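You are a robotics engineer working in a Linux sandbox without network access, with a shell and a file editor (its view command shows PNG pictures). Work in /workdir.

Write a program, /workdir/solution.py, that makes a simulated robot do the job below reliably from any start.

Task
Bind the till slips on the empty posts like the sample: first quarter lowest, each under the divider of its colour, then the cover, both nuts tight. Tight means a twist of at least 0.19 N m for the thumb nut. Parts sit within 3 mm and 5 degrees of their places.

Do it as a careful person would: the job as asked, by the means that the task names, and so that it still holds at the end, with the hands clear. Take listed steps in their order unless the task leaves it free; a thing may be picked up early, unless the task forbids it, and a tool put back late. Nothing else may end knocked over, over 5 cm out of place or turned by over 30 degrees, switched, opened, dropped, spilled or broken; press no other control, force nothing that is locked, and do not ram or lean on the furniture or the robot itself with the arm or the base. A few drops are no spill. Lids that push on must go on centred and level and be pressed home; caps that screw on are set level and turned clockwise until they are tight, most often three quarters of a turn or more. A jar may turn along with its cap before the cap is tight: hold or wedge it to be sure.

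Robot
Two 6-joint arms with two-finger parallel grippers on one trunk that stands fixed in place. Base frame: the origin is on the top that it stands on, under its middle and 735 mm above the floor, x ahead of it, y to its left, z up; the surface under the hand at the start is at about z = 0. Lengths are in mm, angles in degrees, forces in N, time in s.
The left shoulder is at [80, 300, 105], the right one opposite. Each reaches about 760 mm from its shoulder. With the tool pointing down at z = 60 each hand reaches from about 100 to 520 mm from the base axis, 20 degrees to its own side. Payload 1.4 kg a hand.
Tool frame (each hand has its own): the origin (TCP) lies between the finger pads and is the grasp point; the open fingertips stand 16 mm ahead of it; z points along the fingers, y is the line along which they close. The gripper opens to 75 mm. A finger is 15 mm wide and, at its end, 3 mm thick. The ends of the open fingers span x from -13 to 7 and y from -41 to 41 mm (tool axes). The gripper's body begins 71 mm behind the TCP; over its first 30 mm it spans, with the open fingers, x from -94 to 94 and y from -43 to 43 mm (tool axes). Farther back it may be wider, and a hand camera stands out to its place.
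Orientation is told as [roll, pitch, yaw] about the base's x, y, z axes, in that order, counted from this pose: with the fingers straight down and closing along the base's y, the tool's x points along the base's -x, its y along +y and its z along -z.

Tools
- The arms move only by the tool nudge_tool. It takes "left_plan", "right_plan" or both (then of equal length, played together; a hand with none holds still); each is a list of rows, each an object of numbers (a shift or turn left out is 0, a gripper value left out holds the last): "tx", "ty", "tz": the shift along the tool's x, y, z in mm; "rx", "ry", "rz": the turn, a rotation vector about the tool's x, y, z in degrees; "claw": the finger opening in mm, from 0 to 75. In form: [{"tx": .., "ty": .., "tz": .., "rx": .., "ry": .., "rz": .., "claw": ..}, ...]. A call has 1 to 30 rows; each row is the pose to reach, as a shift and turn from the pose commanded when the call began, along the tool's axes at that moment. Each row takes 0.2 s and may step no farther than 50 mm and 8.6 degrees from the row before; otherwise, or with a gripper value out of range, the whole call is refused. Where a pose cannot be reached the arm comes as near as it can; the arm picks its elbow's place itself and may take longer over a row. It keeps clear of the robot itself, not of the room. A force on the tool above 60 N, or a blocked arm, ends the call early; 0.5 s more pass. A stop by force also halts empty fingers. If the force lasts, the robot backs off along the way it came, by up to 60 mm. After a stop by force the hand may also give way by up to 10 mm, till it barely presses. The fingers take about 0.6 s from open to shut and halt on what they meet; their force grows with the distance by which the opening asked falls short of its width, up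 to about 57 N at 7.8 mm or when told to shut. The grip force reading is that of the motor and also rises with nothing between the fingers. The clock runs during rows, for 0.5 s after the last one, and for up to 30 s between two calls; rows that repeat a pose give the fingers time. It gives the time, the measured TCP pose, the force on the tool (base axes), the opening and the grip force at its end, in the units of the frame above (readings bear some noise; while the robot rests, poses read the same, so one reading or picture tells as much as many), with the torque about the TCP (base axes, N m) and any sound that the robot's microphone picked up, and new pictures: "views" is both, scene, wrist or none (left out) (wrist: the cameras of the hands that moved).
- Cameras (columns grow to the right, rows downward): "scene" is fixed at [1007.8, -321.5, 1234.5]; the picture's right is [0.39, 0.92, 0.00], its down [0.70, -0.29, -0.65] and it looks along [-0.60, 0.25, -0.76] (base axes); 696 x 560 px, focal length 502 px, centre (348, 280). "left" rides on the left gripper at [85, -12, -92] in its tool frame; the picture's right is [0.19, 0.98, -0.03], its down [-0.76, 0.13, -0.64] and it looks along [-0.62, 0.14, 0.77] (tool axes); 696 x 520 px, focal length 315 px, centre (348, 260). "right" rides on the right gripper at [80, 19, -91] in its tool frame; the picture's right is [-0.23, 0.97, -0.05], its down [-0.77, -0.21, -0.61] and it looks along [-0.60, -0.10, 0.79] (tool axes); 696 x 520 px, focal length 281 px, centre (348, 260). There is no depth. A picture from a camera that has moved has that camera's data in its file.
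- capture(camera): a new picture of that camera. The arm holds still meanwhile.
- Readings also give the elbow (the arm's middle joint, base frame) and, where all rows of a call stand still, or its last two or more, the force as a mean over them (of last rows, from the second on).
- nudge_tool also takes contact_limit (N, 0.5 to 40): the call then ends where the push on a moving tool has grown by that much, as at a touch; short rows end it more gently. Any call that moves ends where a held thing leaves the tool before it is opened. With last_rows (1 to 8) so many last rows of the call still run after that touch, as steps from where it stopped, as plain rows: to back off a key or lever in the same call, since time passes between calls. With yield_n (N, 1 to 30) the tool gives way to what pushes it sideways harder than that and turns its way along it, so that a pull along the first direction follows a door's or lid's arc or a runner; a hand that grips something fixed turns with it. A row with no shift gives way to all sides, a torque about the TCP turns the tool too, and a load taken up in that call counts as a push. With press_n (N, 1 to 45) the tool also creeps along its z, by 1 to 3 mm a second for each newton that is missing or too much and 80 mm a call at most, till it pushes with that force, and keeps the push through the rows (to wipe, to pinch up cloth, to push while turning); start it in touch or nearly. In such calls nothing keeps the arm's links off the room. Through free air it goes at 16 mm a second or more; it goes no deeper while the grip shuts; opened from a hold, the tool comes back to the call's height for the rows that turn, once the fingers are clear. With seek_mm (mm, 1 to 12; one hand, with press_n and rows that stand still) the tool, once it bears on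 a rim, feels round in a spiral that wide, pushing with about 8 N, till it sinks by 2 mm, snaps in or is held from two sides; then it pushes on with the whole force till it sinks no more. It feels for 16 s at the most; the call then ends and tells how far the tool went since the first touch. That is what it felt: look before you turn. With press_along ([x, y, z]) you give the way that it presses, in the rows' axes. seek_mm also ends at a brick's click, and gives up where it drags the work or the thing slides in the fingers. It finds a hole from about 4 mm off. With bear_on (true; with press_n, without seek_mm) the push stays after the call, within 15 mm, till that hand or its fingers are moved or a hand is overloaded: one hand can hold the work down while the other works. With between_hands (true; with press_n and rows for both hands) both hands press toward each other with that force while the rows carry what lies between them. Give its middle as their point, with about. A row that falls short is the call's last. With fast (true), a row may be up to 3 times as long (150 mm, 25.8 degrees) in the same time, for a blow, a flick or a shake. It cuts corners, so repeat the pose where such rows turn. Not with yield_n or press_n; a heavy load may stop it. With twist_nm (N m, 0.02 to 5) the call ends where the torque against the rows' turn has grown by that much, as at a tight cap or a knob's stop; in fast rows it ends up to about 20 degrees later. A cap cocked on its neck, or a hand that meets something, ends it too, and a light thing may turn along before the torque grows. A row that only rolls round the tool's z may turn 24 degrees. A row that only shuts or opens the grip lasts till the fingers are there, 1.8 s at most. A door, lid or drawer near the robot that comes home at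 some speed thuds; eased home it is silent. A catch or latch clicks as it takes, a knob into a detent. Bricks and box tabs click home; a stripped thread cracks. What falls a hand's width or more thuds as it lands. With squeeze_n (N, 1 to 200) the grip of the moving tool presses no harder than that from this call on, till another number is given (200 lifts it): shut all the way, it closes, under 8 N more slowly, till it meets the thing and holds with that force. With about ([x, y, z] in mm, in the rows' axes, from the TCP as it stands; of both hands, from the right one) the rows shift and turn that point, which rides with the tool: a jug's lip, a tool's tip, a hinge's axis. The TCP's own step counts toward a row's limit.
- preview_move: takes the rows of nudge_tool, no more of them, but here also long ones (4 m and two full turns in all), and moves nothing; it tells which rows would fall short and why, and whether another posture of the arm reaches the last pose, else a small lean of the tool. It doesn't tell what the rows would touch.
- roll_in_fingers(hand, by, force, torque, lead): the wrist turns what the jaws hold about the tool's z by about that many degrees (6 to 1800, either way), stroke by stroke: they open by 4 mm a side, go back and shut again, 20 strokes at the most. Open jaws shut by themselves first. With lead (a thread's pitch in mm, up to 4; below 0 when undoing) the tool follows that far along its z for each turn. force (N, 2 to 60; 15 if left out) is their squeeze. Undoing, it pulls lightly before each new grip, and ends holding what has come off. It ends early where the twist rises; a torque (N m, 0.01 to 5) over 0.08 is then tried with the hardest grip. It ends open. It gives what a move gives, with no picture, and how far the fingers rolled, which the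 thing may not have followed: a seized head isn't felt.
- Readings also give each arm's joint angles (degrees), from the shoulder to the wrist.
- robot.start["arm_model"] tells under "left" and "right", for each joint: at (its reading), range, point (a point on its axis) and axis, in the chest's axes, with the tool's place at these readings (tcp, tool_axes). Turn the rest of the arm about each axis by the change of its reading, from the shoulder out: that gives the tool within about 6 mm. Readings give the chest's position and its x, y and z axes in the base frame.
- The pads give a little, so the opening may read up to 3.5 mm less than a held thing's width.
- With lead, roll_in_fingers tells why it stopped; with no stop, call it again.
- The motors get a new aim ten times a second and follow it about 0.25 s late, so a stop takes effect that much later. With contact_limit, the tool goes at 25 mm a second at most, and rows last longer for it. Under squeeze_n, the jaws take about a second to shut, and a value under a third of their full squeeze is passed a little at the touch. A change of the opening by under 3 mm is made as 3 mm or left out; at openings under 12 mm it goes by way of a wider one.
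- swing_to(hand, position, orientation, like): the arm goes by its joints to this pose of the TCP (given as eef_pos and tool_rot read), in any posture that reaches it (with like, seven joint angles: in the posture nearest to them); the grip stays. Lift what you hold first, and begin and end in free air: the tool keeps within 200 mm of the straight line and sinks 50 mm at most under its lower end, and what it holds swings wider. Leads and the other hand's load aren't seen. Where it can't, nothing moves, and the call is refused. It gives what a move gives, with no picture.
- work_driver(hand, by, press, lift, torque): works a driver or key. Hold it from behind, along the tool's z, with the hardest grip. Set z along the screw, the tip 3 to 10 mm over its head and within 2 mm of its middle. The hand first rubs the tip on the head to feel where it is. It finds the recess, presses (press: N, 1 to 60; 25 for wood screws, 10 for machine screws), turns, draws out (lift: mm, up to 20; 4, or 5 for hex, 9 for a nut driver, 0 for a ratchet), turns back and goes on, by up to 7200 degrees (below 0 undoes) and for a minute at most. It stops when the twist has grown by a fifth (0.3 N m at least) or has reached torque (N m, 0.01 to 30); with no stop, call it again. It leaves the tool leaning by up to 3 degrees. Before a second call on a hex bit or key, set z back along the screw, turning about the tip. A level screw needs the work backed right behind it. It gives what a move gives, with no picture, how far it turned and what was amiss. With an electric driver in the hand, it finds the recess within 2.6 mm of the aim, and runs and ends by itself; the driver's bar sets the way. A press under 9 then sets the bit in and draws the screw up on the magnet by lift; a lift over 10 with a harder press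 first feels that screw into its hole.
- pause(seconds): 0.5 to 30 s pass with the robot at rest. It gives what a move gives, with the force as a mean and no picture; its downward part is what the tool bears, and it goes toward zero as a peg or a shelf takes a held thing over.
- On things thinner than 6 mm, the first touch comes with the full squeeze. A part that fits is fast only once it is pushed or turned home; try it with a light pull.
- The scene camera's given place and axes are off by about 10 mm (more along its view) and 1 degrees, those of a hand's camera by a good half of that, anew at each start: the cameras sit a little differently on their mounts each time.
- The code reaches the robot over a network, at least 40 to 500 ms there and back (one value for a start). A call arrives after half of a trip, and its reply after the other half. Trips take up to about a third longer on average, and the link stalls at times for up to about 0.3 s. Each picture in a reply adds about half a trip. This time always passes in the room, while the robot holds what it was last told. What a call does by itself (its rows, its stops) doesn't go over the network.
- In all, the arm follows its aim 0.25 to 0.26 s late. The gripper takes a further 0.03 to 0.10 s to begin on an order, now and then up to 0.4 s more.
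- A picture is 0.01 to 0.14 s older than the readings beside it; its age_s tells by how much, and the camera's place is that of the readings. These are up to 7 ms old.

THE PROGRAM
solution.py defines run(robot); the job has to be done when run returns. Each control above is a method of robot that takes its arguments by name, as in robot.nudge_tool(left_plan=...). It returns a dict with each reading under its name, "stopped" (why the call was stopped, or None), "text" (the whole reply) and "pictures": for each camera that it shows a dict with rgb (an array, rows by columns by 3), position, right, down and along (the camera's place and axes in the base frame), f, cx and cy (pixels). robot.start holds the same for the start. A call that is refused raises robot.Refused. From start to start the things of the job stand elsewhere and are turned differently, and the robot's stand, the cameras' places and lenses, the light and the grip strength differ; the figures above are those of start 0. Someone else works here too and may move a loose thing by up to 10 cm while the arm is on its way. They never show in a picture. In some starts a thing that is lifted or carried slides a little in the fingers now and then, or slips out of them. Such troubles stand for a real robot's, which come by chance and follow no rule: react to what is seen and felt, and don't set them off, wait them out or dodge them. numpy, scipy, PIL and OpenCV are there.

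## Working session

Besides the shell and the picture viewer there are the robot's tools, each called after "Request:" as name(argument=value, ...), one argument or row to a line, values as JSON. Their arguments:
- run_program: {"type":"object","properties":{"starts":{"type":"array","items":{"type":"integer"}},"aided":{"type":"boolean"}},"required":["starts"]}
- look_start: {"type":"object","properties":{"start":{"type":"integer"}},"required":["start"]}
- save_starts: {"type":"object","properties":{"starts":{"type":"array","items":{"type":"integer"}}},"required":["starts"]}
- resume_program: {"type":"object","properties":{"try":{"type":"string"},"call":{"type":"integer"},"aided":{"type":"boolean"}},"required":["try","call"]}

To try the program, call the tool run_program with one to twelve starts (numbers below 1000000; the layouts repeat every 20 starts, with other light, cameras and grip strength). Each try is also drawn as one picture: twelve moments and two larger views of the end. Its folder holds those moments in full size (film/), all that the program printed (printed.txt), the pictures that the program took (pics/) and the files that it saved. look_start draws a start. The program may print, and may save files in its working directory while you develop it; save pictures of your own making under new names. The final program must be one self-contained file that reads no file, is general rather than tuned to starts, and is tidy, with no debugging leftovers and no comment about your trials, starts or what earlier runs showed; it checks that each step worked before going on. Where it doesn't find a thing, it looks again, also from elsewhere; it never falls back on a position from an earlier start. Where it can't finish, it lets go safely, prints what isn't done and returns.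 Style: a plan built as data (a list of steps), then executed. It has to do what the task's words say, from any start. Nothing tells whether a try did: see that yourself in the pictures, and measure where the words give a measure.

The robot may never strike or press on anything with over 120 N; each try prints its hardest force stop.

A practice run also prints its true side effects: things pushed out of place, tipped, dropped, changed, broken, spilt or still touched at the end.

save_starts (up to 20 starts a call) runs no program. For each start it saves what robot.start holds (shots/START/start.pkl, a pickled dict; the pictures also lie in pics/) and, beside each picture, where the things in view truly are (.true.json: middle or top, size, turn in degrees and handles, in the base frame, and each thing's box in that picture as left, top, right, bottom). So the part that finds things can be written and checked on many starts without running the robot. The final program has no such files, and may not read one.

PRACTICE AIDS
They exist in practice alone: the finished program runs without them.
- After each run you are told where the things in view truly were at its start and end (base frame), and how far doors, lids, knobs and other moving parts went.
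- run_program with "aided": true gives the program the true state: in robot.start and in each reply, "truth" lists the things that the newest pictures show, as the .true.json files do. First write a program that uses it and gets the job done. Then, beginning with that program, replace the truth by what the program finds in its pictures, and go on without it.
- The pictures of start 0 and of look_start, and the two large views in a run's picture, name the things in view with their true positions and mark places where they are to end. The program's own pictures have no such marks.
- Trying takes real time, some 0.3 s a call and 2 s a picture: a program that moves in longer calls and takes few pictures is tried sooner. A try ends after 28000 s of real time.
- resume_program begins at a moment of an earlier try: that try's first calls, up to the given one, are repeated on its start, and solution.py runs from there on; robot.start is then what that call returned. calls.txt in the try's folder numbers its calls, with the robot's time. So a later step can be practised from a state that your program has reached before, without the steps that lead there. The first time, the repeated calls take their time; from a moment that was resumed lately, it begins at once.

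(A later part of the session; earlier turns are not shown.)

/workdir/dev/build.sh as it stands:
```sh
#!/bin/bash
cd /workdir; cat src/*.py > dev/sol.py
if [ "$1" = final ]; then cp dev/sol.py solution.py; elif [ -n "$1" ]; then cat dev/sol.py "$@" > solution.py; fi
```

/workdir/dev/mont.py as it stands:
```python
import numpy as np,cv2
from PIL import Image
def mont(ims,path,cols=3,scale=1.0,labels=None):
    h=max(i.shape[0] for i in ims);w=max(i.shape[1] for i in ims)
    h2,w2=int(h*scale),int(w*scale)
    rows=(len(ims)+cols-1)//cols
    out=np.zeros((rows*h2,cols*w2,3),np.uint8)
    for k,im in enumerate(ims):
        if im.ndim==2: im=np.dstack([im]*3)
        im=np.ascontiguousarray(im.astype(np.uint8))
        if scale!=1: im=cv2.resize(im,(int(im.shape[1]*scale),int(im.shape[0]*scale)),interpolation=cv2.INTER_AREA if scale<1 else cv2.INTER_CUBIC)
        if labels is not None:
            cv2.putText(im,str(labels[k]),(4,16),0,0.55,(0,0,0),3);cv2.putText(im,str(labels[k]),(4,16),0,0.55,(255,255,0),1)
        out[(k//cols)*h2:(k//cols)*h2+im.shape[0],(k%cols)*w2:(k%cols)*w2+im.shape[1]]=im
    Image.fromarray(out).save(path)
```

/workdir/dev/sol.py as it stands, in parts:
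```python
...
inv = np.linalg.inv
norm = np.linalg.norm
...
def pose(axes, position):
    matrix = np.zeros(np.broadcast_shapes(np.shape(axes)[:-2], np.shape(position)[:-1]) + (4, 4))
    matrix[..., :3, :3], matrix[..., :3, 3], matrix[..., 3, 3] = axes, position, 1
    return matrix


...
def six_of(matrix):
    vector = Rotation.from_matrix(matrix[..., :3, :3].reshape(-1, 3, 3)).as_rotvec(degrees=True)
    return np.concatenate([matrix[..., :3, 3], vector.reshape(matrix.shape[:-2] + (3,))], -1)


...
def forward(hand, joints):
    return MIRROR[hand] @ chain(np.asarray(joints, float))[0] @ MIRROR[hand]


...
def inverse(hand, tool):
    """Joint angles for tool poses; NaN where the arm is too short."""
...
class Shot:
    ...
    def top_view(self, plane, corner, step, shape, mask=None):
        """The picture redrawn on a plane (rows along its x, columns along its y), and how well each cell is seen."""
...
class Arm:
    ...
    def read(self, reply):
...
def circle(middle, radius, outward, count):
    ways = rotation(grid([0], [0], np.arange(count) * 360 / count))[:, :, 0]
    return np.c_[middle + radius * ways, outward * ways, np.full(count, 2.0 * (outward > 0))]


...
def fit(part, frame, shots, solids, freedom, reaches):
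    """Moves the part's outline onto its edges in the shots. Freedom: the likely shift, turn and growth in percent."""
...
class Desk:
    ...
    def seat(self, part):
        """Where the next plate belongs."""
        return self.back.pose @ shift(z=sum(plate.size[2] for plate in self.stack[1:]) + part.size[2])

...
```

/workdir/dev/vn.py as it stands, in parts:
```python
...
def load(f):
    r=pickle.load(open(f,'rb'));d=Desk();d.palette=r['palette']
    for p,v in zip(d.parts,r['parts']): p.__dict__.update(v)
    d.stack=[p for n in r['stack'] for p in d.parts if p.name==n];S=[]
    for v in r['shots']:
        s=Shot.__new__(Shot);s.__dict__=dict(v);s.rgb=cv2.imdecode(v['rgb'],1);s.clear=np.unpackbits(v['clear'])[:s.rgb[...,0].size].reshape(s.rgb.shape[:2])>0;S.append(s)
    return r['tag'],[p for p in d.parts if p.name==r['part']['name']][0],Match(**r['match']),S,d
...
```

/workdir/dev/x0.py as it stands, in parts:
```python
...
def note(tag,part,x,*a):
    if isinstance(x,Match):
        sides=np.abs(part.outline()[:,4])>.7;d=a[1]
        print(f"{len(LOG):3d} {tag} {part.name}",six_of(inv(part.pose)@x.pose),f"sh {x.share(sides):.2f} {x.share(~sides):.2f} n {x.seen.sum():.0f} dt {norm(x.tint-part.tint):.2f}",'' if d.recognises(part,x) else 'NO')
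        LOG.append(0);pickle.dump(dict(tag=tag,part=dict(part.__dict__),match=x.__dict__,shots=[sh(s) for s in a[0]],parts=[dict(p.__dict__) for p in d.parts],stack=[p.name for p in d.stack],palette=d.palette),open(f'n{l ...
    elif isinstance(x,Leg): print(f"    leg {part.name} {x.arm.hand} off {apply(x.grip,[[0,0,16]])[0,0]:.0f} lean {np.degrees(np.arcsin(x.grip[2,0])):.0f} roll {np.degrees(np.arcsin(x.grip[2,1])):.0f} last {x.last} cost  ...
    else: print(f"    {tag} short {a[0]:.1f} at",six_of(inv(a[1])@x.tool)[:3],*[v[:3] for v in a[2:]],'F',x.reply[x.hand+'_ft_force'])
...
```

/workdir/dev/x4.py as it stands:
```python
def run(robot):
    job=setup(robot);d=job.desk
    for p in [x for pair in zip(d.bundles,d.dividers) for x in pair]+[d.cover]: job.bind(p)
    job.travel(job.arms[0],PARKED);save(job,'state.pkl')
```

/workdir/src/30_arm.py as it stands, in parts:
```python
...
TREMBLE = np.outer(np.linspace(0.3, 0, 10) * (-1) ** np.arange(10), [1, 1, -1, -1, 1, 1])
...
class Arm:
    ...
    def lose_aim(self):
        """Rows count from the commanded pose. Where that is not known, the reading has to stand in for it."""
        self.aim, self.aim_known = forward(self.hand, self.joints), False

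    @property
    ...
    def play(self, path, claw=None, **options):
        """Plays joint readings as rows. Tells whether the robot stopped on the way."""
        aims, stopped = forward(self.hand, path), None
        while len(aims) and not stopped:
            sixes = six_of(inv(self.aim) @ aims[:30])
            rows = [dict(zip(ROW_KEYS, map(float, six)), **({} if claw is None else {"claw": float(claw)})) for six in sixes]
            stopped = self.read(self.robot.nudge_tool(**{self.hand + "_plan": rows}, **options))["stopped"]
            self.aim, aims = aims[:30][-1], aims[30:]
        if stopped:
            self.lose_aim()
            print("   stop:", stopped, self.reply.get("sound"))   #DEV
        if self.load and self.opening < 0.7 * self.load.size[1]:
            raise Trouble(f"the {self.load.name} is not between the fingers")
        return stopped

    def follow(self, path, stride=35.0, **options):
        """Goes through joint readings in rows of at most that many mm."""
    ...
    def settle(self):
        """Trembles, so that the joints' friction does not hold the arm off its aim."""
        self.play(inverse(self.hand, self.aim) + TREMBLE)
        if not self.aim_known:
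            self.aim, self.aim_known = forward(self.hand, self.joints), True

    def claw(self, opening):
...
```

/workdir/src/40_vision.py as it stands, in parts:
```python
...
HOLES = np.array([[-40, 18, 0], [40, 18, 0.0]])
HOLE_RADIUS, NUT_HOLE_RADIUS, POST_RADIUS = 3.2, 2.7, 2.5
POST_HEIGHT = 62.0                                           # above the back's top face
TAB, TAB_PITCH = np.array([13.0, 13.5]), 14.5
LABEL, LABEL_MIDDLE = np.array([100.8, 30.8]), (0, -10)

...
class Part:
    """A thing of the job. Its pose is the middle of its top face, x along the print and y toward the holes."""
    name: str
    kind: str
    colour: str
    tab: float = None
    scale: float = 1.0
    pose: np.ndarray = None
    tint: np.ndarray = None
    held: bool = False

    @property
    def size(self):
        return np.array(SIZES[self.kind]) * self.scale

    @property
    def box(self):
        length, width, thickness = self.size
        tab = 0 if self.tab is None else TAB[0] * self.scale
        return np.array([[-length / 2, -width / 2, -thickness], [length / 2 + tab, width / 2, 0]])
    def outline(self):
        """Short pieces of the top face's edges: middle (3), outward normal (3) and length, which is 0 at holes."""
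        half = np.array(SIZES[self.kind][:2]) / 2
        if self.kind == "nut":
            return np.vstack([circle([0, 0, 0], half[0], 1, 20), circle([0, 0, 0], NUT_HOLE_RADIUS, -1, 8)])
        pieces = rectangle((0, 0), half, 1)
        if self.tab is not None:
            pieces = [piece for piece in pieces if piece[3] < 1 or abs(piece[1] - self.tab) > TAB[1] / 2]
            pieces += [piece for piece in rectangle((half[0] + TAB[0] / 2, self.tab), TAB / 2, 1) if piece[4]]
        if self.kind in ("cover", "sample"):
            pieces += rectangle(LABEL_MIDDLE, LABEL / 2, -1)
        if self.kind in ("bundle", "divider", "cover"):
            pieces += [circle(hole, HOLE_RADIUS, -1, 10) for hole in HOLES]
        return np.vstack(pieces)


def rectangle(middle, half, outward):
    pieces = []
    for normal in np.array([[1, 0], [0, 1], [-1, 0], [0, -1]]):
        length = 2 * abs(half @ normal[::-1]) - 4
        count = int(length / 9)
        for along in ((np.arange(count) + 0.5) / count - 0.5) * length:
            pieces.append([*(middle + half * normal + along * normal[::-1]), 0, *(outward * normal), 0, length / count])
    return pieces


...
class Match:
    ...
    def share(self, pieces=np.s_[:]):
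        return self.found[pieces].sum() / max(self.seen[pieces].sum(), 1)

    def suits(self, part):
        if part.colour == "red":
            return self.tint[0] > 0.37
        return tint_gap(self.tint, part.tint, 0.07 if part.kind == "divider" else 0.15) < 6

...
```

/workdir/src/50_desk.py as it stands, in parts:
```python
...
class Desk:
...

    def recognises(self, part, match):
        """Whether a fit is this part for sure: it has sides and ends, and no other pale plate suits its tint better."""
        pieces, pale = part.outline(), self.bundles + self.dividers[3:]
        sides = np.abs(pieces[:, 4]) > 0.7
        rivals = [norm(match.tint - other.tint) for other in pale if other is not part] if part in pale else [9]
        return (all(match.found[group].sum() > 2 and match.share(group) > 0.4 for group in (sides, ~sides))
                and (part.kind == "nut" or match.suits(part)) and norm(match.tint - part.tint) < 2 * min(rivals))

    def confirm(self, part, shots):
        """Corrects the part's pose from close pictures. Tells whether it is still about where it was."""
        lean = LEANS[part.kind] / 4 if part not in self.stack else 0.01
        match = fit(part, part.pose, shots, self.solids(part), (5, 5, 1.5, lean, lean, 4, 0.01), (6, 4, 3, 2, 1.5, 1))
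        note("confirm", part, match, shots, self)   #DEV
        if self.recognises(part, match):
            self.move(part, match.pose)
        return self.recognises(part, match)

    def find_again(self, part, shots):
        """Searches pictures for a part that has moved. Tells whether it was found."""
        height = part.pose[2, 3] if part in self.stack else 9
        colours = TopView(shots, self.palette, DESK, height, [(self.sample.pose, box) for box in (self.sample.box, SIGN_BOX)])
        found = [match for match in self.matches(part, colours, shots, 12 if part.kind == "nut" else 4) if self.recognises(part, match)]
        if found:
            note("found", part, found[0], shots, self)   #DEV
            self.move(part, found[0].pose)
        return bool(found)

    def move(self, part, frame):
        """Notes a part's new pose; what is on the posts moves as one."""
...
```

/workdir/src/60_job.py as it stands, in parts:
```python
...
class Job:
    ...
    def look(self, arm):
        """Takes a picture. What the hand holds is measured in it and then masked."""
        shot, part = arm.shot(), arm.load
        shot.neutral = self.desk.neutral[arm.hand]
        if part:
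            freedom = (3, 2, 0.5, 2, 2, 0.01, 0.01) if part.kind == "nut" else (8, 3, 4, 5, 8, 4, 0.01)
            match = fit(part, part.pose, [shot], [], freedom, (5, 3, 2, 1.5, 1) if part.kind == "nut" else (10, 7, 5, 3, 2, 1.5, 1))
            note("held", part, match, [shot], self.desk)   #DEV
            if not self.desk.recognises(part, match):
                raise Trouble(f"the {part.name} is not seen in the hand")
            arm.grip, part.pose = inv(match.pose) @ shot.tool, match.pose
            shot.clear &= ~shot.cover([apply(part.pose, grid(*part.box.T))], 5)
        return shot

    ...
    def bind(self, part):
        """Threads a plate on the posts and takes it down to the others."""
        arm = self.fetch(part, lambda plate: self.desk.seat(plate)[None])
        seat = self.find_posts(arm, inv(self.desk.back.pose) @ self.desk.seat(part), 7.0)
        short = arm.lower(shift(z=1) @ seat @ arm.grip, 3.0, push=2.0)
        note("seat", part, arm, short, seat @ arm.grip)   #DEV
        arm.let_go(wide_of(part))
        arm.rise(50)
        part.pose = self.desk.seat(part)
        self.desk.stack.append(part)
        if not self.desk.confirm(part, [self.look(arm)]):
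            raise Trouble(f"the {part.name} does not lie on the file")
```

Request:
run_program(
  starts=[0],
  aided=true,
)

```text
start 0: the program crashed; ended at 279 s after 150 calls; force stops 0; side effects: slips wad4 is still touched; picture: runs/014_start0/film.png
truly, at the start (base frame, mm): file back middle [389.0, 240.0, 37.0], turned 66.0 degrees; yellow slip bundle middle [533.0, 350.0, 8.0], turned -16.0 degrees; yellow divider middle [211.0, -45.0, 11.0], turned 21.0 degrees; green slip bundle middle [502.0, 574.0, 8.0], turned 136.0 degrees; green divider middle [441.0, -28.0, 18.0], turned 64.0 degrees; blue slip bundle middle [489.0, 463.0, 8.0], turned 162.0 degrees; blue divider middle [239.0, 67.0, 13.0], turned -9.0 degrees; pink slip bundle middle [470.0, 111.0, 8.0], turned -83.0 degrees; pink divider middle [278.0, -128.0, 13.0], turned -156.0 degrees; file cover middle [451.0, -53.0, 15.0], turned -172.0 degrees; thumb nut middle [572.0, 263.0, 6.0], turned 41.0 degrees; thumb nut middle [543.0, 234.0, 10.0], turned 136.0 degrees; black desk pad middle [389.0, 202.0, 2.0], turned 86.0 degrees; finished slip file middle [357.0, 464.0, 39.0], turned 83.0 degrees; sample sign middle [286.0, 474.0, 59.0], turned 86.0 degrees; wooden rest middle [448.0, -95.0, 8.0], turned 86.0 degrees
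truly, at the end (base frame, mm): file back middle [389.0, 240.0, 37.0], turned 66.0 degrees; yellow slip bundle middle [388.0, 241.0, 14.0], turned 66.0 degrees; yellow divider middle [392.0, 246.0, 20.0], turned 66.0 degrees; green slip bundle middle [390.0, 240.0, 26.0], turned 66.0 degrees; green divider middle [392.0, 246.0, 32.0], turned 66.0 degrees; blue slip bundle middle [388.0, 240.0, 38.0], turned 66.0 degrees; blue divider middle [392.0, 246.0, 44.0], turned 66.0 degrees; pink slip bundle middle [469.0, 111.0, 43.0], turned -83.0 degrees; pink divider middle [279.0, -128.0, 13.0], turned -156.0 degrees; file cover middle [449.0, -52.0, 15.0], turned -171.0 degrees; thumb nut middle [572.0, 263.0, 6.0], turned 41.0 degrees; thumb nut middle [543.0, 234.0, 10.0], turned 136.0 degrees; black desk pad middle [389.0, 202.0, 2.0], turned 86.0 degrees; wooden rest middle [448.0, -95.0, 8.0], turned 86.0 degrees; wooden rest middle [289.0, -40.0, 8.0], turned 86.0 degrees; finished slip file middle [357.0, 464.0, 39.0], turned 83.0 degrees
6]
 25 held blue bundle [-0.5 -0.4 -0.1  0.1  0.1  0.1] sh 1.00 1.00 n 54 dt 0.01 
 26 held blue bundle [ 0.3 -0.0 -0.3  0.0  0.0  0.0] sh 1.00 0.96 n 54 dt 0.05 
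 27 held blue bundle [ 0.3 -0.3 -0.6 -0.0 -0.1  0.0] sh 1.00 1.00 n 54 dt 0.05 
 28 confirm green divider [-1.1 -0.2 -0.5  0.0 -0.0 -0.0] sh 1.00 1.00 n 37 dt 0.07 
    peck short 0.4 at [-0.4 -0.5  6.6] [-0.2 -0.6 -4.2] F [0.3, 0.2, 0.8]
    seat short -0.6 at [-0.1 -0.6 -0.4] F [0.5, 0.7, -0.2]
 29 confirm blue bundle [ 0.5  0.5 -0.1  0.0 -0.0  0.3] sh 1.00 1.00 n 46 dt 0.01 
    leg blue divider left off 0 lean 0 roll 0 last True cost 0.5 t=218.2
 30 confirm blue divider [ 0.6  0.1 -0.3 -0.1  0.2  0.1] sh 1.00 1.00 n 63 dt 0.04 
    down short -0.7 at [ 0.8 -0.6  3.6] F [0.4, -0.4, -0.3]
 31 held blue divider [-0.5 -0.5  0.2 -0.3 -0.0  0.1] sh 0.91 0.73 n 57 dt 0.06 
 32 held blue divider [-0.1 -0.1 -0.3  0.3 -0.2 -0.0] sh 1.00 1.00 n 56 dt 0.10 
 33 held blue divider [-0.1 -0.3 -0.7 -0.3  0.1 -0.0] sh 0.94 1.00 n 56 dt 0.09 
 34 confirm blue bundle [ 0.5 -0.5  0.1  0.0  0.0  0.0] sh 1.00 0.50 n 51 dt 0.00 
    peck short 1.1 at [-0.5  0.0  5.9] [-0.5 -0.4 -4.0] F [3.3, -0.6, 0.8]
    seat short 2.7 at [-0.4  0.2 -3.7] F [0.7, 1.0, 3.3]
 35 confirm blue divider [-0.2  0.2  0.4  0.0  0.0  0.0] sh 0.81 1.00 n 43 dt 0.06 
    leg pink bundle left off 0 lean 0 roll 0 last True cost 0.5 t=259.8
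 36 confirm pink bundle [ 1.4  0.3 -0.1 -0.4  0.2 -0.1] sh 1.00 1.00 n 64 dt 0.01 
    down short -0.8 at [0.2 0.1 0.8] F [2.6, -1.2, 1.7]
 37 held pink bundle [-1.6 -0.6  0.2 -0.0  0.1  0.1] sh 0.90 0.92 n 54 dt 0.08 NO
Traceback (most recent call last):
  File "solution.py", line 1365, in run
    for p in [x for pair in zip(d.bundles,d.dividers) for x in pair]+[d.cover]: job.bind(p)
                                                                                ~~~~~~~~^^^
  File "solution.py", line 1325, in bind
    arm = self.fetch(part, lambda plate: self.desk.seat(plate)[None])
  File "solution.py", line 1282, in fetch
    arm = self.pick(part, goals)
  File "solution.py", line 1265, in pick
    self.look(arm)
    ~~~~~~~~~^^^^^
  File "solution.py", line 1200, in look
    raise Trouble(f"the {part.name} is not seen in the hand")
<run_path>.Trouble: the pink bundle is not seen in the hand
```

```bash
cd /workdir && python - <<'E'
import re
p='/workdir/src/50_desk.py';s=open(p).read()
a=s.index("    def recognises");b=s.index("    def confirm")
s=s[:a]+s[b:]
s=s.replace('''        if self.recognises(part, match):
            self.move(part, match.pose)
        return self.recognises(part, match)''','''        if match.firm(part):
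            self.move(part, match.pose)
        return match.firm(part)''')
s=s.replace("if self.recognises(part, match)]","if match.firm(part)]\n        found.sort(key=lambda match: norm(match.tint - part.tint) * (part.kind != \"nut\"))")
open(p,'w').write(s)
p='/workdir/src/40_vision.py';s=open(p).read()
s=s.replace('''    def suits(self, part):''','''    def firm(self, part):
        """Whether edges were found both along the part and across it."""
        sides = np.abs(part.outline()[:, 4]) > 0.7
        return all(self.found[pieces].sum() > 2 and self.share(pieces) > 0.4 for pieces in (sides, ~sides))

    def suits(self, part):''')
open(p,'w').write(s)
E
sed -i 's/not self.desk.recognises(part, match)/not match.firm(part)/' src/60_job.py; sed -i 's/d.recognises(part,x)/x.firm(part)/' dev/x0.py
dev/build.sh dev/x0.py dev/x4.py; python dev/vn.py _start0 34 28 37 35
```

```text
(no output)
```

View /workdir/v/a.png

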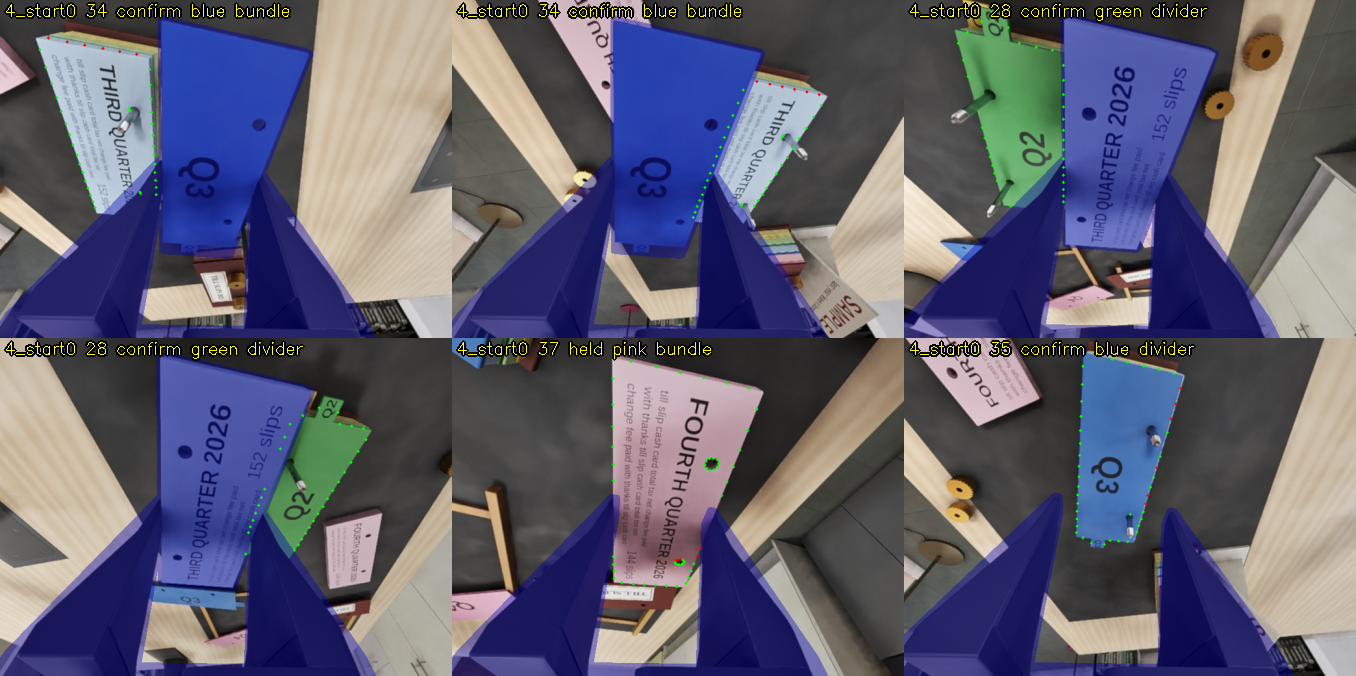

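Request:
run_program(
  starts=[0],
  aided=true,
)

```text
start 0: the program crashed; ended at 501 s after 249 calls; force stops 0; side effects: the hand isn't clear of slips cover; picture: runs/015_start0/film.png
truly, at the start (base frame, mm): file back middle [389.0, 240.0, 37.0], turned 66.0 degrees; yellow slip bundle middle [533.0, 350.0, 8.0], turned -16.0 degrees; yellow divider middle [211.0, -45.0, 11.0], turned 21.0 degrees; green slip bundle middle [502.0, 574.0, 8.0], turned 136.0 degrees; green divider middle [441.0, -28.0, 18.0], turned 64.0 degrees; blue slip bundle middle [489.0, 463.0, 8.0], turned 162.0 degrees; blue divider middle [239.0, 67.0, 13.0], turned -9.0 degrees; pink slip bundle middle [470.0, 111.0, 8.0], turned -83.0 degrees; pink divider middle [278.0, -128.0, 13.0], turned -156.0 degrees; file cover middle [451.0, -53.0, 15.0], turned -172.0 degrees; thumb nut middle [572.0, 263.0, 6.0], turned 41.0 degrees; thumb nut middle [543.0, 234.0, 10.0], turned 136.0 degrees; black desk pad middle [389.0, 202.0, 2.0], turned 86.0 degrees; finished slip file middle [357.0, 464.0, 39.0], turned 83.0 degrees; sample sign middle [286.0, 474.0, 59.0], turned 86.0 degrees; wooden rest middle [448.0, -95.0, 8.0], turned 86.0 degrees
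truly, at the end (base frame, mm): file back middle [389.0, 240.0, 37.0], turned 66.0 degrees; yellow slip bundle middle [388.0, 239.0, 14.0], turned 65.0 degrees; yellow divider middle [391.0, 245.0, 20.0], turned 65.0 degrees; green slip bundle middle [388.0, 240.0, 26.0], turned 65.0 degrees; green divider middle [391.0, 246.0, 32.0], turned 65.0 degrees; blue slip bundle middle [388.0, 240.0, 38.0], turned 66.0 degrees; blue divider middle [392.0, 246.0, 43.0], turned 67.0 degrees; pink slip bundle middle [389.0, 241.0, 49.0], turned 67.0 degrees; pink divider middle [391.0, 246.0, 55.0], turned 67.0 degrees; file cover middle [141.0, 181.0, 1.0], turned -116.0 degrees; thumb nut middle [572.0, 263.0, 6.0], turned 41.0 degrees; thumb nut middle [543.0, 234.0, 10.0], turned 136.0 degrees; black desk pad middle [389.0, 202.0, 2.0], turned 86.0 degrees; wooden rest middle [289.0, -40.0, 8.0], turned 86.0 degrees; sample sign middle [286.0, 474.0, 59.0], turned 86.0 degrees; finished slip file middle [357.0, 464.0, 39.0], turned 83.0 degrees
at short -0.5 at [-0.7  0.4 -0.5] F [-0.4, 0.4, -0.1]
 51 confirm pink bundle [ 0.0  0.5  0.5 -0.0 -0.0  0.2] sh 1.00 1.00 n 45 dt 0.02 
    leg pink divider left off 0 lean 0 roll 0 last True cost 0.5 t=347.9
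 52 confirm pink divider [ 1.5  0.6  0.1  0.4 -0.1 -0.0] sh 0.95 1.00 n 65 dt 0.11 
    down short -0.4 at [ 1.3 -1.0  3.4] F [-1.2, 2.9, -1.2]
 53 held pink divider [-0.5  0.4  0.2 -0.2  0.1  0.2] sh 1.00 1.00 n 57 dt 0.12 
 54 held pink divider [-0.2 -0.1 -0.4  0.1 -0.2  0.0] sh 1.00 1.00 n 58 dt 0.06 
 55 held pink divider [-0.3 -0.3 -0.1 -0.1  0.0  0.0] sh 1.00 1.00 n 58 dt 0.07 
 56 confirm pink bundle [-0.2 -0.1 -0.6  0.0 -0.0  0.1] sh 1.00 0.53 n 52 dt 0.02 
    peck short 3.6 at [-0.3 -0.0  3.4] [-0.0  0.7 -4.7] F [-2.0, 0.4, 0.9]
    seat short 2.4 at [-0.3  0.1 -3.4] F [1.9, 1.2, 3.4]
 57 confirm pink divider [-0.2  0.2  0.7 -0.0 -0.0  0.2] sh 1.00 1.00 n 46 dt 0.04 
    leg cover right off 0 lean -7 roll 0 last False cost 6.1 t=11.1
 58 confirm cover [ 1.9 -2.3 -0.4  0.9  0.3  0.3] sh 0.87 0.88 n 86 dt 0.11 
    down short -0.8 at [ 2.7 -0.9  3.5] F [1.8, 1.6, 0.1]
 59 held cover [-0.5  1.6  2.1 -0.0  0.2 -0.3] sh 0.78 0.65 n 72 dt 0.12 
    put short 4.4 at [-0.7 -0.3 -4.3] F [1.0, 1.8, 3.1]
    leg cover left off 0 lean 0 roll 0 last True cost 0.3 t=402.5
 60 confirm cover [ 1.2  1.8  0.2  0.3  0.2 -2.3] sh 0.02 0.00 n 86 dt 0.56 NO
 61 found cover [-45.5 -52.9  -1.7   0.3   0.7   4.2] sh 0.48 0.81 n 259 dt 0.07 
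    leg cover left off 0 lean 0 roll 0 last True cost 0.4 t=468.3
 62 confirm cover [ 1.1  1.3  1.7  0.2 -0.6  0.7] sh 0.87 0.81 n 86 dt 0.10 
    down short 10.5 at [-0.8 -0.4 -7.5] F [-0.6, -0.5, 0.2]
Traceback (most recent call last):
  File "solution.py", line 1363, in run
    for p in [x for pair in zip(d.bundles,d.dividers) for x in pair]+[d.cover]: job.bind(p)
                                                                                ~~~~~~~~^^^
  File "solution.py", line 1323, in bind
    arm = self.fetch(part, lambda plate: self.desk.seat(plate)[None])
  File "solution.py", line 1280, in fetch
    arm = self.pick(part, goals)
  File "solution.py", line 1260, in pick
    raise Trouble(f"the fingers do not get down beside the {part.name}")
<run_path>.Trouble: the fingers do not get down beside the cover
```

```bash
cd /workdir && tail -5 runs/015_start0/calls.txt | cut -c1-600; ls runs/015_start0 | grep -v '^n0'; python dev/vn.py _start0 58 59 60 62
```

```text
245 494.1 s nudge_tool
246 495.5 s nudge_tool
247 498.1 s nudge_tool
248 499.3 s nudge_tool
249 501.0 s nudge_tool
calls.txt
film
film.png
pics
printed.txt
solution.py
```

View /workdir/v/a.png

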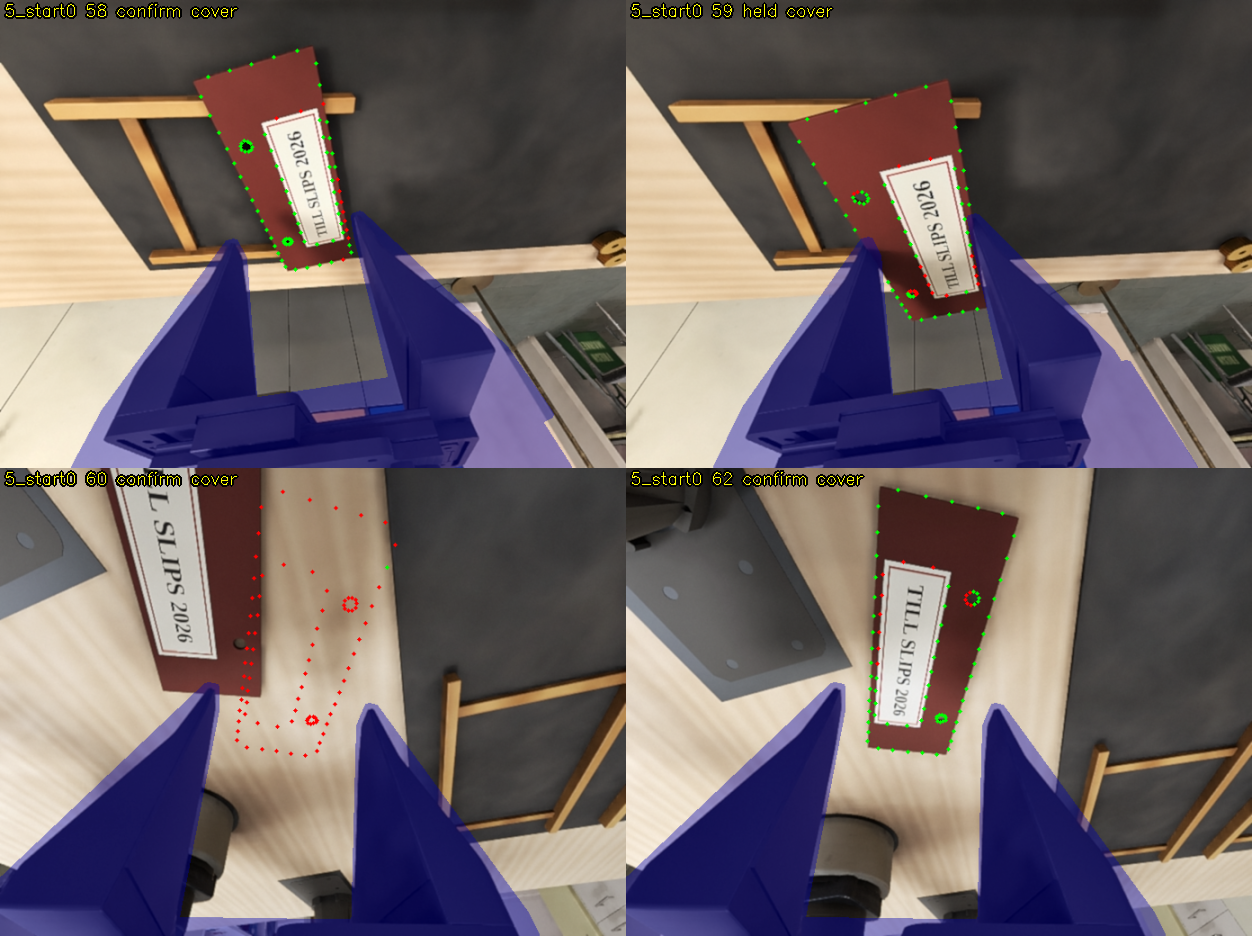

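```bash
cd /workdir && cat > dev/x5.py <<'E'
def run(robot):
    print(robot.start['text'][:900])
    r=robot.preview_move(left_plan=[dict(tz=z) for z in (-20,-10,-5,0,3)]);print(r['text'][:900])
    r=robot.nudge_tool(left_plan=[dict(tz=2)],views='both');print(r['text'][:700])
    cv2.imwrite('a.png',np.hstack([r['pictures']['left']['rgb'],cv2.resize(r['pictures']['scene']['rgb'][190:363,300:532],(696,520))])[...,::-1])
E
dev/build.sh dev/x0.py dev/x5.py
```

```text
(no output)
```

Request:
resume_program(
  try="015_start0",
  call=247,
)

```text
start 0: the program ran to its end; ended at 499 s after 2 calls; force stops 0; side effects: the hand isn't clear of slips cover; picture: runs/016_start0/film.png
truly, at the start (base frame, mm): file back middle [389.0, 240.0, 37.0], turned 66.0 degrees; yellow slip bundle middle [533.0, 350.0, 8.0], turned -16.0 degrees; yellow divider middle [211.0, -45.0, 11.0], turned 21.0 degrees; green slip bundle middle [502.0, 574.0, 8.0], turned 136.0 degrees; green divider middle [441.0, -28.0, 18.0], turned 64.0 degrees; blue slip bundle middle [489.0, 463.0, 8.0], turned 162.0 degrees; blue divider middle [239.0, 67.0, 13.0], turned -9.0 degrees; pink slip bundle middle [470.0, 111.0, 8.0], turned -83.0 degrees; pink divider middle [278.0, -128.0, 13.0], turned -156.0 degrees; file cover middle [451.0, -53.0, 15.0], turned -172.0 degrees; thumb nut middle [572.0, 263.0, 6.0], turned 41.0 degrees; thumb nut middle [543.0, 234.0, 10.0], turned 136.0 degrees; black desk pad middle [389.0, 202.0, 2.0], turned 86.0 degrees; finished slip file middle [357.0, 464.0, 39.0], turned 83.0 degrees; sample sign middle [286.0, 474.0, 59.0], turned 86.0 degrees; wooden rest middle [448.0, -95.0, 8.0], turned 86.0 degrees
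truly, at the end (base frame, mm): file back middle [389.0, 240.0, 37.0], turned 66.0 degrees; yellow slip bundle middle [388.0, 239.0, 14.0], turned 65.0 degrees; yellow divider middle [391.0, 245.0, 20.0], turned 65.0 degrees; green slip bundle middle [388.0, 240.0, 26.0], turned 65.0 degrees; green divider middle [391.0, 246.0, 32.0], turned 65.0 degrees; blue slip bundle middle [388.0, 240.0, 38.0], turned 66.0 degrees; blue divider middle [392.0, 246.0, 43.0], turned 67.0 degrees; pink slip bundle middle [389.0, 241.0, 49.0], turned 67.0 degrees; pink divider middle [391.0, 246.0, 55.0], turned 67.0 degrees; file cover middle [141.0, 181.0, 1.0], turned -116.0 degrees; thumb nut middle [572.0, 263.0, 6.0], turned 41.0 degrees; thumb nut middle [543.0, 234.0, 10.0], turned 136.0 degrees; black desk pad middle [389.0, 202.0, 2.0], turned 86.0 degrees; wooden rest middle [289.0, -40.0, 8.0], turned 86.0 degrees; sample sign middle [286.0, 474.0, 59.0], turned 86.0 degrees; finished slip file middle [357.0, 464.0, 39.0], turned 83.0 degrees
time_s: 498.1
left_eef_pos: [140.0, 177.5, 34.8]
left_tool_rot: [1.7, -0.4, -114.4]
left_ft_force: [0.1, -0.3, 1.4]
left_ft_torque: [0.02, -0.02, -0.01]
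left_grip_width: 67.5
left_grip_force: 0.1
left_joint angles: [70.1, -20.5, 0.0, 142.0, 57.0, 90.9, -44.3]
left_elbow: [35.0, 368.0, 351.9]
right_eef_pos: [188.0, -425.1, 243.4]
right_tool_rot: [0.0, -29.8, -45.2]
right_ft_force: [0.8, 0.9, 0.8]
right_ft_torque: [0.02, -0.05, -0.03]
right_grip_width: 67.5
right_grip_force: 0.0
right_joint angles: [-43.9, -30.0, 0.0, 100.0, 80.2, 90.6, 1.1]
right_elbow: [-20.9, -221.8, 333.8]
left joints allow a turn about the tool's z of: [20.0, -20.0]
chest position: [0.0, -0.0, 105.1]
chest axes: [[1.0, 0.0, 0.0], [0.0, 1.0, 0.0], [0.0, 0.0, 1.0]]
every row is in reach
time_s: 499.0
left_eef_pos: [140.1, 177.1, 32.8]
left_tool_rot: [1.8, -0.5, -114.3]
left_ft_force: [0.0, -0.5, 1.2]
left_ft_torque: [0.04, -0.01, -0.03]
left_grip_width: 67.5
left_grip_force: 0.1
left_joint angles: [70.1, -20.4, 0.0, 142.4, 56.4, 90.9, -44.3]
left_elbow: [35.2, 368.0, 353.0]
right_eef_pos: [188.0, -425.1, 243.4]
right_tool_rot: [0.0, -29.8, -45.2]
right_ft_force: [1.6, 0.5, -0.4]
right_ft_torque: [0.03, 0.01, -0.03]
right_grip_width: 67.5
right_grip_force: 0.0
right_joint angles: [-43.9, -30.0, 0.0, 100.0, 80.2, 90.6, 1.1]
right_elbow: [-20.9, -221.8, 333.8]
left joints allow a turn about the tool's z of: [20.0, -20.0]
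chest position: [0.0, -0.0, 105.1]
chest axes: [[1.0, 0.
```

```bash
cd /workdir && python - <<'E'
p='/workdir/src/30_arm.py';s=open(p).read()
s=s.replace('''            self.aim, aims = aims[:30][-1], aims[30:]
''','''            self.aim, aims = aims[:30][-1], aims[30:]
            remark(self, len(rows))   #DEV
''')
s=s.replace('''            print("   stop:", stopped, self.reply.get("sound"))   #DEV
''','')
s=s.replace('''        self.play(inverse(self.hand, self.aim) + TREMBLE)
        if not self.aim_known:
            self.aim, self.aim_known = forward(self.hand, self.joints), True
''','''        goal = inverse(self.hand, self.aim)
        for _ in range(3):
            self.play(goal + TREMBLE)
            miss = six_of(inv(self.aim) @ forward(self.hand, self.joints))
            print("    settle", miss)   #DEV
            if norm(miss[:3]) < 2.5 and norm(miss[3:]) < 0.6:
                return
            self.lose_aim()
            self.follow([self.joints, goal], 10)
''')
s=s.replace('''        self.aim, self.aim_known = forward(self.hand, self.joints), False
''','''        self.aim = forward(self.hand, self.joints)
''')
open(p,'w').write(s)
E
cat >> dev/x0.py <<'E'
def remark(a,n):
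    odd=[l for l in a.reply['text'].split('\n') if l and not l.startswith(('time_s','left_','right_','chest ')) and 'joints allow' not in l and '.png' not in l and 'mean' not in l[:40]]
    miss=six_of(inv(a.aim)@forward(a.hand,a.joints))
    if odd or norm(miss[:3])>9: print('    !',a.hand,a.reply['time_s'],n,miss,a.joints,' | '.join(odd)[:400])
E
dev/build.sh dev/x0.py dev/x4.py
cat > dev/t16.py <<'E'
from vn import *
ims=[]
for k in (58,59,62):
    t,p,m,S,d=load(f'/workdir/runs/015_start0/n{k:03d}.pkl');o=p.outline();keep=o[(np.abs(o[:,0])>70)|(np.abs(o[:,1])>28)|(o[:,6]==0)];p.outline=lambda:keep
    m=fit(p,m.pose,S,[],(4,4,4,3,3,3,.01),(3,2,1.5,1,1));n,r,c,z=fit.last;n=n.astype(int);print(k,m.share(),six_of(inv(p.pose)@m.pose))
    for nm,g in (('+x',keep[:,0]>70),('-x',keep[:,0]<-70),('+y',keep[:,1]>28),('-y',keep[:,1]<-28),('h-',(keep[:,6]==0)&(keep[:,0]<0)),('h+',(keep[:,6]==0)&(keep[:,0]>0))): print('  ',nm,r[g[n]])
    im=S[0].top_view(m.pose@np.diag([p.scale]*3+[1]),(-82,-35),.2,(820,350))[0]
    for x in o: cv2.circle(im,(int((x[1]+35)*5),int((x[0]+82)*5)),1,(0,255,0),-1)
    ims.append(im)
mont(ims,'/workdir/v/a.png',3)
E
python dev/t16.py
```

```text
58 0.8387096774193549 [ 2.0 -2.3 -0.2  0.7  0.2  0.3]
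   +x [-0.0 -0.0  0.0  0.0 -0.0]
   -x [-0.1 -0.0  0.1  0.2  0.2]
   +y [-0.0 -0.0  0.0  0.1 -0.0 -0.1 -0.0 -0.0 -0.0 -0.0  0.0  0.0  0.1  0.1 -0.1 -0.1]
   -y [-0.0  0.0  0.6 -0.0 -0.0 -0.0 -0.0  0.0 -0.0 -0.0  0.0  0.0  0.0  0.1  0.0  0.2]
   h- [-0.2 -0.1 -0.1 -0.1 -0.1 -0.1 -0.2 -0.1 -0.1 -0.3]
   h+ [-0.1 -0.1 -0.2 -0.3 -0.3 -0.2 -0.2 -0.3 -0.1 -0.1]
59 0.8333333333333334 [-0.4  1.5  2.2 -0.2  0.1 -0.3]
   +x [ 0.1  0.1  0.0 -0.1 -0.1]
   -x [-0.1 -0.1 -0.0  0.2  0.2]
   +y [ 0.0 -0.0  0.0 -0.0 -0.1 -0.0  0.0 -0.0 -0.0 -0.0 -0.0 -0.0]
   -y [-0.2  0.1  0.0 -0.0  0.0 -0.0]
   h- [-0.4  0.8 -0.2 -0.2  0.0  0.2 -0.1 -0.3 -0.4 -0.3]
   h+ [-0.4 -0.4 -0.3 -0.2 -0.1 -0.1 -0.1 -0.3 -0.3 -0.3]
62 0.9032258064516129 [ 1.0  1.4  1.9 -0.3 -0.5  0.7]
   +x [ 0.0 -0.0 -0.0 -0.0 -0.1]
   -x [-0.0  0.0  0.0 -0.0 -0.0]
   +y [-0.0  0.0 -0.0 -0.0 -0.0 -0.0 -0.0 -0.0 -0.0 -0.0 -0.0 -0.0  0.0  0.0  0.0  0.0]
   -y [-0.0  0.1 -0.0  0.1 -0.0  0.0  0.0  0.0  0.0  0.0 -0.0 -0.0 -0.0 -0.0 -0.0 -0.0]
   h- [-0.5 -0.4 -0.3 -0.2 -0.2 -0.2 -0.5 -0.5 -0.6 -0.6]
   h+ [-0.3 -0.2 -0.3 -0.4 -0.1 -0.3 -0.4  0.0 -0.5 -0.4]
```

View /workdir/v/a.png

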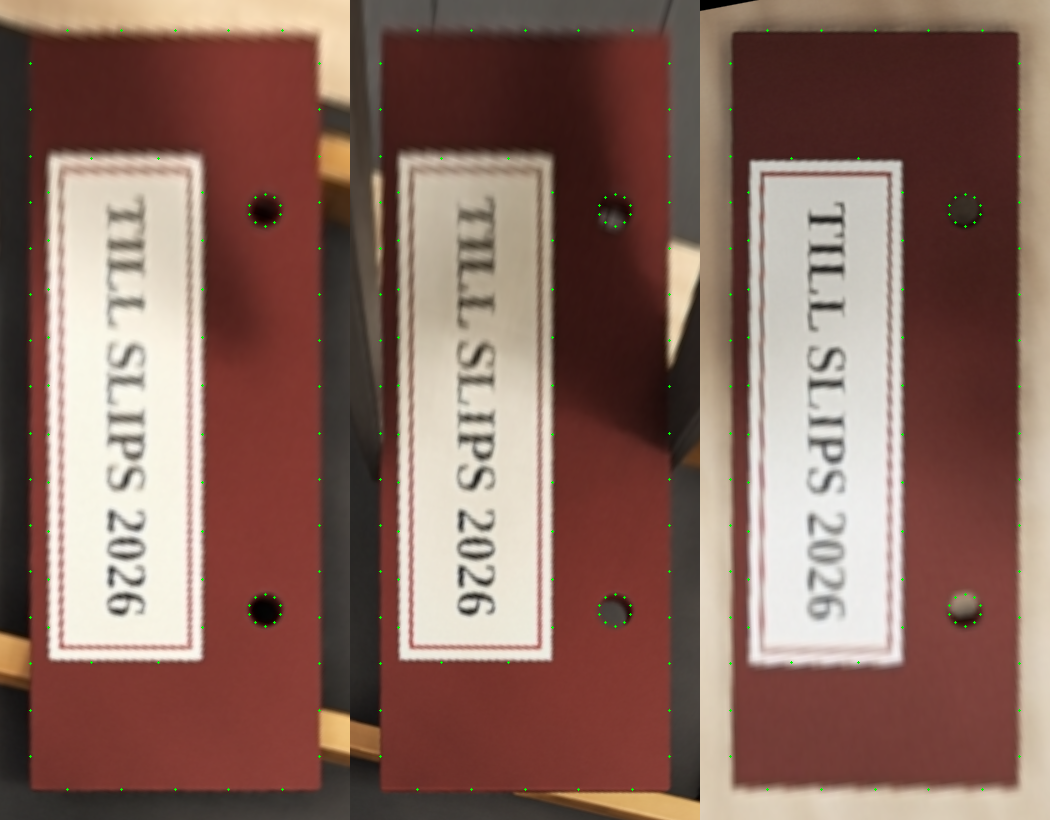

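```bash
cd /workdir && python - <<'E'
p='/workdir/src/40_vision.py';s=open(p).read()
s=s.replace("POST_RADIUS = 3.2, 2.7, 2.5","POST_RADIUS = 3.4, 2.7, 2.5")
s=s.replace("np.array([100.8, 30.8]), (0, -10)","np.array([100.3, 30.3]), (0, -10, 0.7)")
s=s.replace("rectangle((0, 0), half, 1)","rectangle((0, 0, 0), half, 1)").replace("rectangle((half[0] + TAB[0] / 2, self.tab),","rectangle((half[0] + TAB[0] / 2, self.tab, 0),")
s=s.replace('''            pieces.append([*(middle + half * normal + along * normal[::-1]), 0, *(outward * normal), 0, length / count])''','''            pieces.append([*(middle + np.r_[half * normal + along * normal[::-1], 0]), *(outward * normal), 0, length / count])''')
s=s.replace('''        if self.kind in ("bundle", "divider", "cover"):''','''        if self.kind in ("bundle", "divider", "cover") and not self.threaded:''')
s=s.replace("    held: bool = False\n","    held: bool = False\n    threaded: bool = False\n")
open(p,'w').write(s)
p='/workdir/src/60_job.py';s=open(p).read()
s=s.replace("        part.pose = self.desk.seat(part)\n","        part.pose, part.threaded = self.desk.seat(part), True\n")
open(p,'w').write(s)
E
dev/build.sh dev/x0.py dev/x4.py
```

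```text
(no output)
```

Request:
run_program(
  starts=[0],
  aided=true,
)

```text
start 0: the program ran to its end; ended at 466 s after 244 calls; force stops 0; side effects: none; picture: runs/017_start0/film.png
truly, at the start (base frame, mm): file back middle [389.0, 240.0, 37.0], turned 66.0 degrees; yellow slip bundle middle [533.0, 350.0, 8.0], turned -16.0 degrees; yellow divider middle [211.0, -45.0, 11.0], turned 21.0 degrees; green slip bundle middle [502.0, 574.0, 8.0], turned 136.0 degrees; green divider middle [441.0, -28.0, 18.0], turned 64.0 degrees; blue slip bundle middle [489.0, 463.0, 8.0], turned 162.0 degrees; blue divider middle [239.0, 67.0, 13.0], turned -9.0 degrees; pink slip bundle middle [470.0, 111.0, 8.0], turned -83.0 degrees; pink divider middle [278.0, -128.0, 13.0], turned -156.0 degrees; file cover middle [451.0, -53.0, 15.0], turned -172.0 degrees; thumb nut middle [572.0, 263.0, 6.0], turned 41.0 degrees; thumb nut middle [543.0, 234.0, 10.0], turned 136.0 degrees; black desk pad middle [389.0, 202.0, 2.0], turned 86.0 degrees; finished slip file middle [357.0, 464.0, 39.0], turned 83.0 degrees; sample sign middle [286.0, 474.0, 59.0], turned 86.0 degrees; wooden rest middle [448.0, -95.0, 8.0], turned 86.0 degrees
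truly, at the end (base frame, mm): file back middle [389.0, 240.0, 37.0], turned 66.0 degrees; yellow slip bundle middle [388.0, 240.0, 14.0], turned 66.0 degrees; green slip bundle middle [389.0, 240.0, 26.0], turned 66.0 degrees; blue slip bundle middle [389.0, 239.0, 38.0], turned 66.0 degrees; blue divider middle [391.0, 245.0, 43.0], turned 66.0 degrees; pink slip bundle middle [388.0, 241.0, 49.0], turned 66.0 degrees; pink divider middle [392.0, 246.0, 55.0], turned 66.0 degrees; file cover middle [389.0, 239.0, 58.0], turned 67.0 degrees; thumb nut middle [572.0, 263.0, 6.0], turned 41.0 degrees; thumb nut middle [543.0, 234.0, 10.0], turned 136.0 degrees; sample sign middle [286.0, 474.0, 59.0], turned 86.0 degrees; finished slip file middle [357.0, 464.0, 39.0], turned 83.0 degrees; black desk pad middle [389.0, 202.0, 2.0], turned 86.0 degrees
e [-0.2 -0.1 -0.3 -0.0 -0.0  0.0] sh 1.00 1.00 n 56 dt 0.02 
 39 held pink bundle [-0.1 -0.1 -0.3 -0.1  0.1  0.0] sh 1.00 1.00 n 56 dt 0.02 
 40 confirm blue divider [ 1.1  0.3 -0.5  0.0  0.0  0.1] sh 0.77 1.00 n 47 dt 0.08 
    settle [-0.5  0.5  2.2 -0.2 -0.1 -0.0]
    peck short 0.6 at [-0.5  0.3  6.4] [-0.0  0.5 -2.9] F [2.8, -0.9, 0.9]
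    seat short 0.4 at [-0.4  0.8 -1.4] F [1.3, -0.2, -0.3]
 41 confirm pink bundle [-0.5  0.5  0.7 -0.0 -0.0 -0.1] sh 1.00 1.00 n 44 dt 0.02 
    leg pink divider left off 0 lean 0 roll 0 last True cost 0.5 t=324.8
 42 confirm pink divider [ 1.1  0.3  0.0  0.0 -0.1 -0.1] sh 0.98 1.00 n 65 dt 0.12 
    settle [ 0.3 -0.9  1.1  0.1 -0.1 -0.2]
    down short 0.2 at [ 0.3 -0.7  2.8] F [3.6, -7.5, 1.6]
 43 held pink divider [-1.0 -0.6  0.0  0.1  0.0  0.1] sh 0.97 1.00 n 58 dt 0.11 
 44 held pink divider [-0.4  0.0  0.1 -0.2 -0.0  0.0] sh 1.00 1.00 n 58 dt 0.06 
 45 held pink divider [ 0.1  0.0 -0.2 -0.1  0.0  0.0] sh 0.97 1.00 n 58 dt 0.06 
 46 confirm pink bundle [ 0.4  0.1 -0.4  0.0  0.0  0.1] sh 1.00 0.62 n 48 dt 0.01 
    settle [-0.2 -0.1  0.5 -0.1 -0.1  0.0]
    peck short 1.6 at [-0.2 -0.0  5.4] [ 0.2 -0.2 -4.5] F [0.6, 0.7, 0.2]
    seat short 2.2 at [-0.6 -0.6 -3.2] F [0.7, -0.3, 2.4]
 47 confirm pink divider [-0.9 -0.7  0.6 -0.0 -0.0 -0.1] sh 1.00 1.00 n 45 dt 0.04 
    leg cover right off 0 lean -7 roll 0 last False cost 6.1 t=10.9
 48 confirm cover [ 1.7 -2.2 -0.1  0.6  0.1  0.3] sh 0.88 0.96 n 84 dt 0.11 
    settle [ 0.4 -0.8  2.1 -0.1  0.3  0.0]
    down short 0.1 at [-0.2 -0.4  2.9] F [2.9, 0.7, 0.9]
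 49 held cover [ 0.5  0.8  0.3  0.3 -0.0 -0.0] sh 0.83 0.88 n 74 dt 0.10 
    put short 3.2 at [-2.3 -0.3 -3.0] F [0.0, 2.5, 2.2]
    leg cover left off 0 lean 0 roll 0 last True cost 0.3 t=378.1
 50 confirm cover [2.2 0.7 1.8 1.8 1.0 0.0] sh 1.00 1.00 n 86 dt 0.09 
    settle [ 0.0  0.8  0.2 -0.1 -0.2 -0.1]
    down short 2.1 at [-0.4  1.0  0.9] F [-0.8, 0.5, 7.5]
 51 held cover [-0.3 -3.2  0.2 -1.9  0.4 -0.9] sh 0.92 1.00 n 78 dt 0.09 
 52 held cover [-0.3 -0.0 -0.5 -0.1 -0.1  0.1] sh 0.94 1.00 n 79 dt 0.10 
 53 held cover [-0.2 -0.1 -0.3 -0.1 -0.1 -0.1] sh 0.92 0.96 n 78 dt 0.11 
 54 confirm pink divider [-1.5  0.1 -1.1  0.0  0.0  0.2] sh 1.00 0.83 n 49 dt 0.04 
    settle [-1.3 -0.3  0.6 -0.1 -0.0 -0.2]
    peck short 0.2 at [-1.0  0.1  6.8] [-0.8 -0.3 -4.4] F [0.3, -0.6, 0.8]
    seat short 1.3 at [-1.1 -0.4 -2.3] F [0.8, -0.6, 2.3]
 55 confirm cover [ 0.9 -0.2  0.5  0.0 -0.0  0.1] sh 0.98 1.00 n 66 dt 0.08
```

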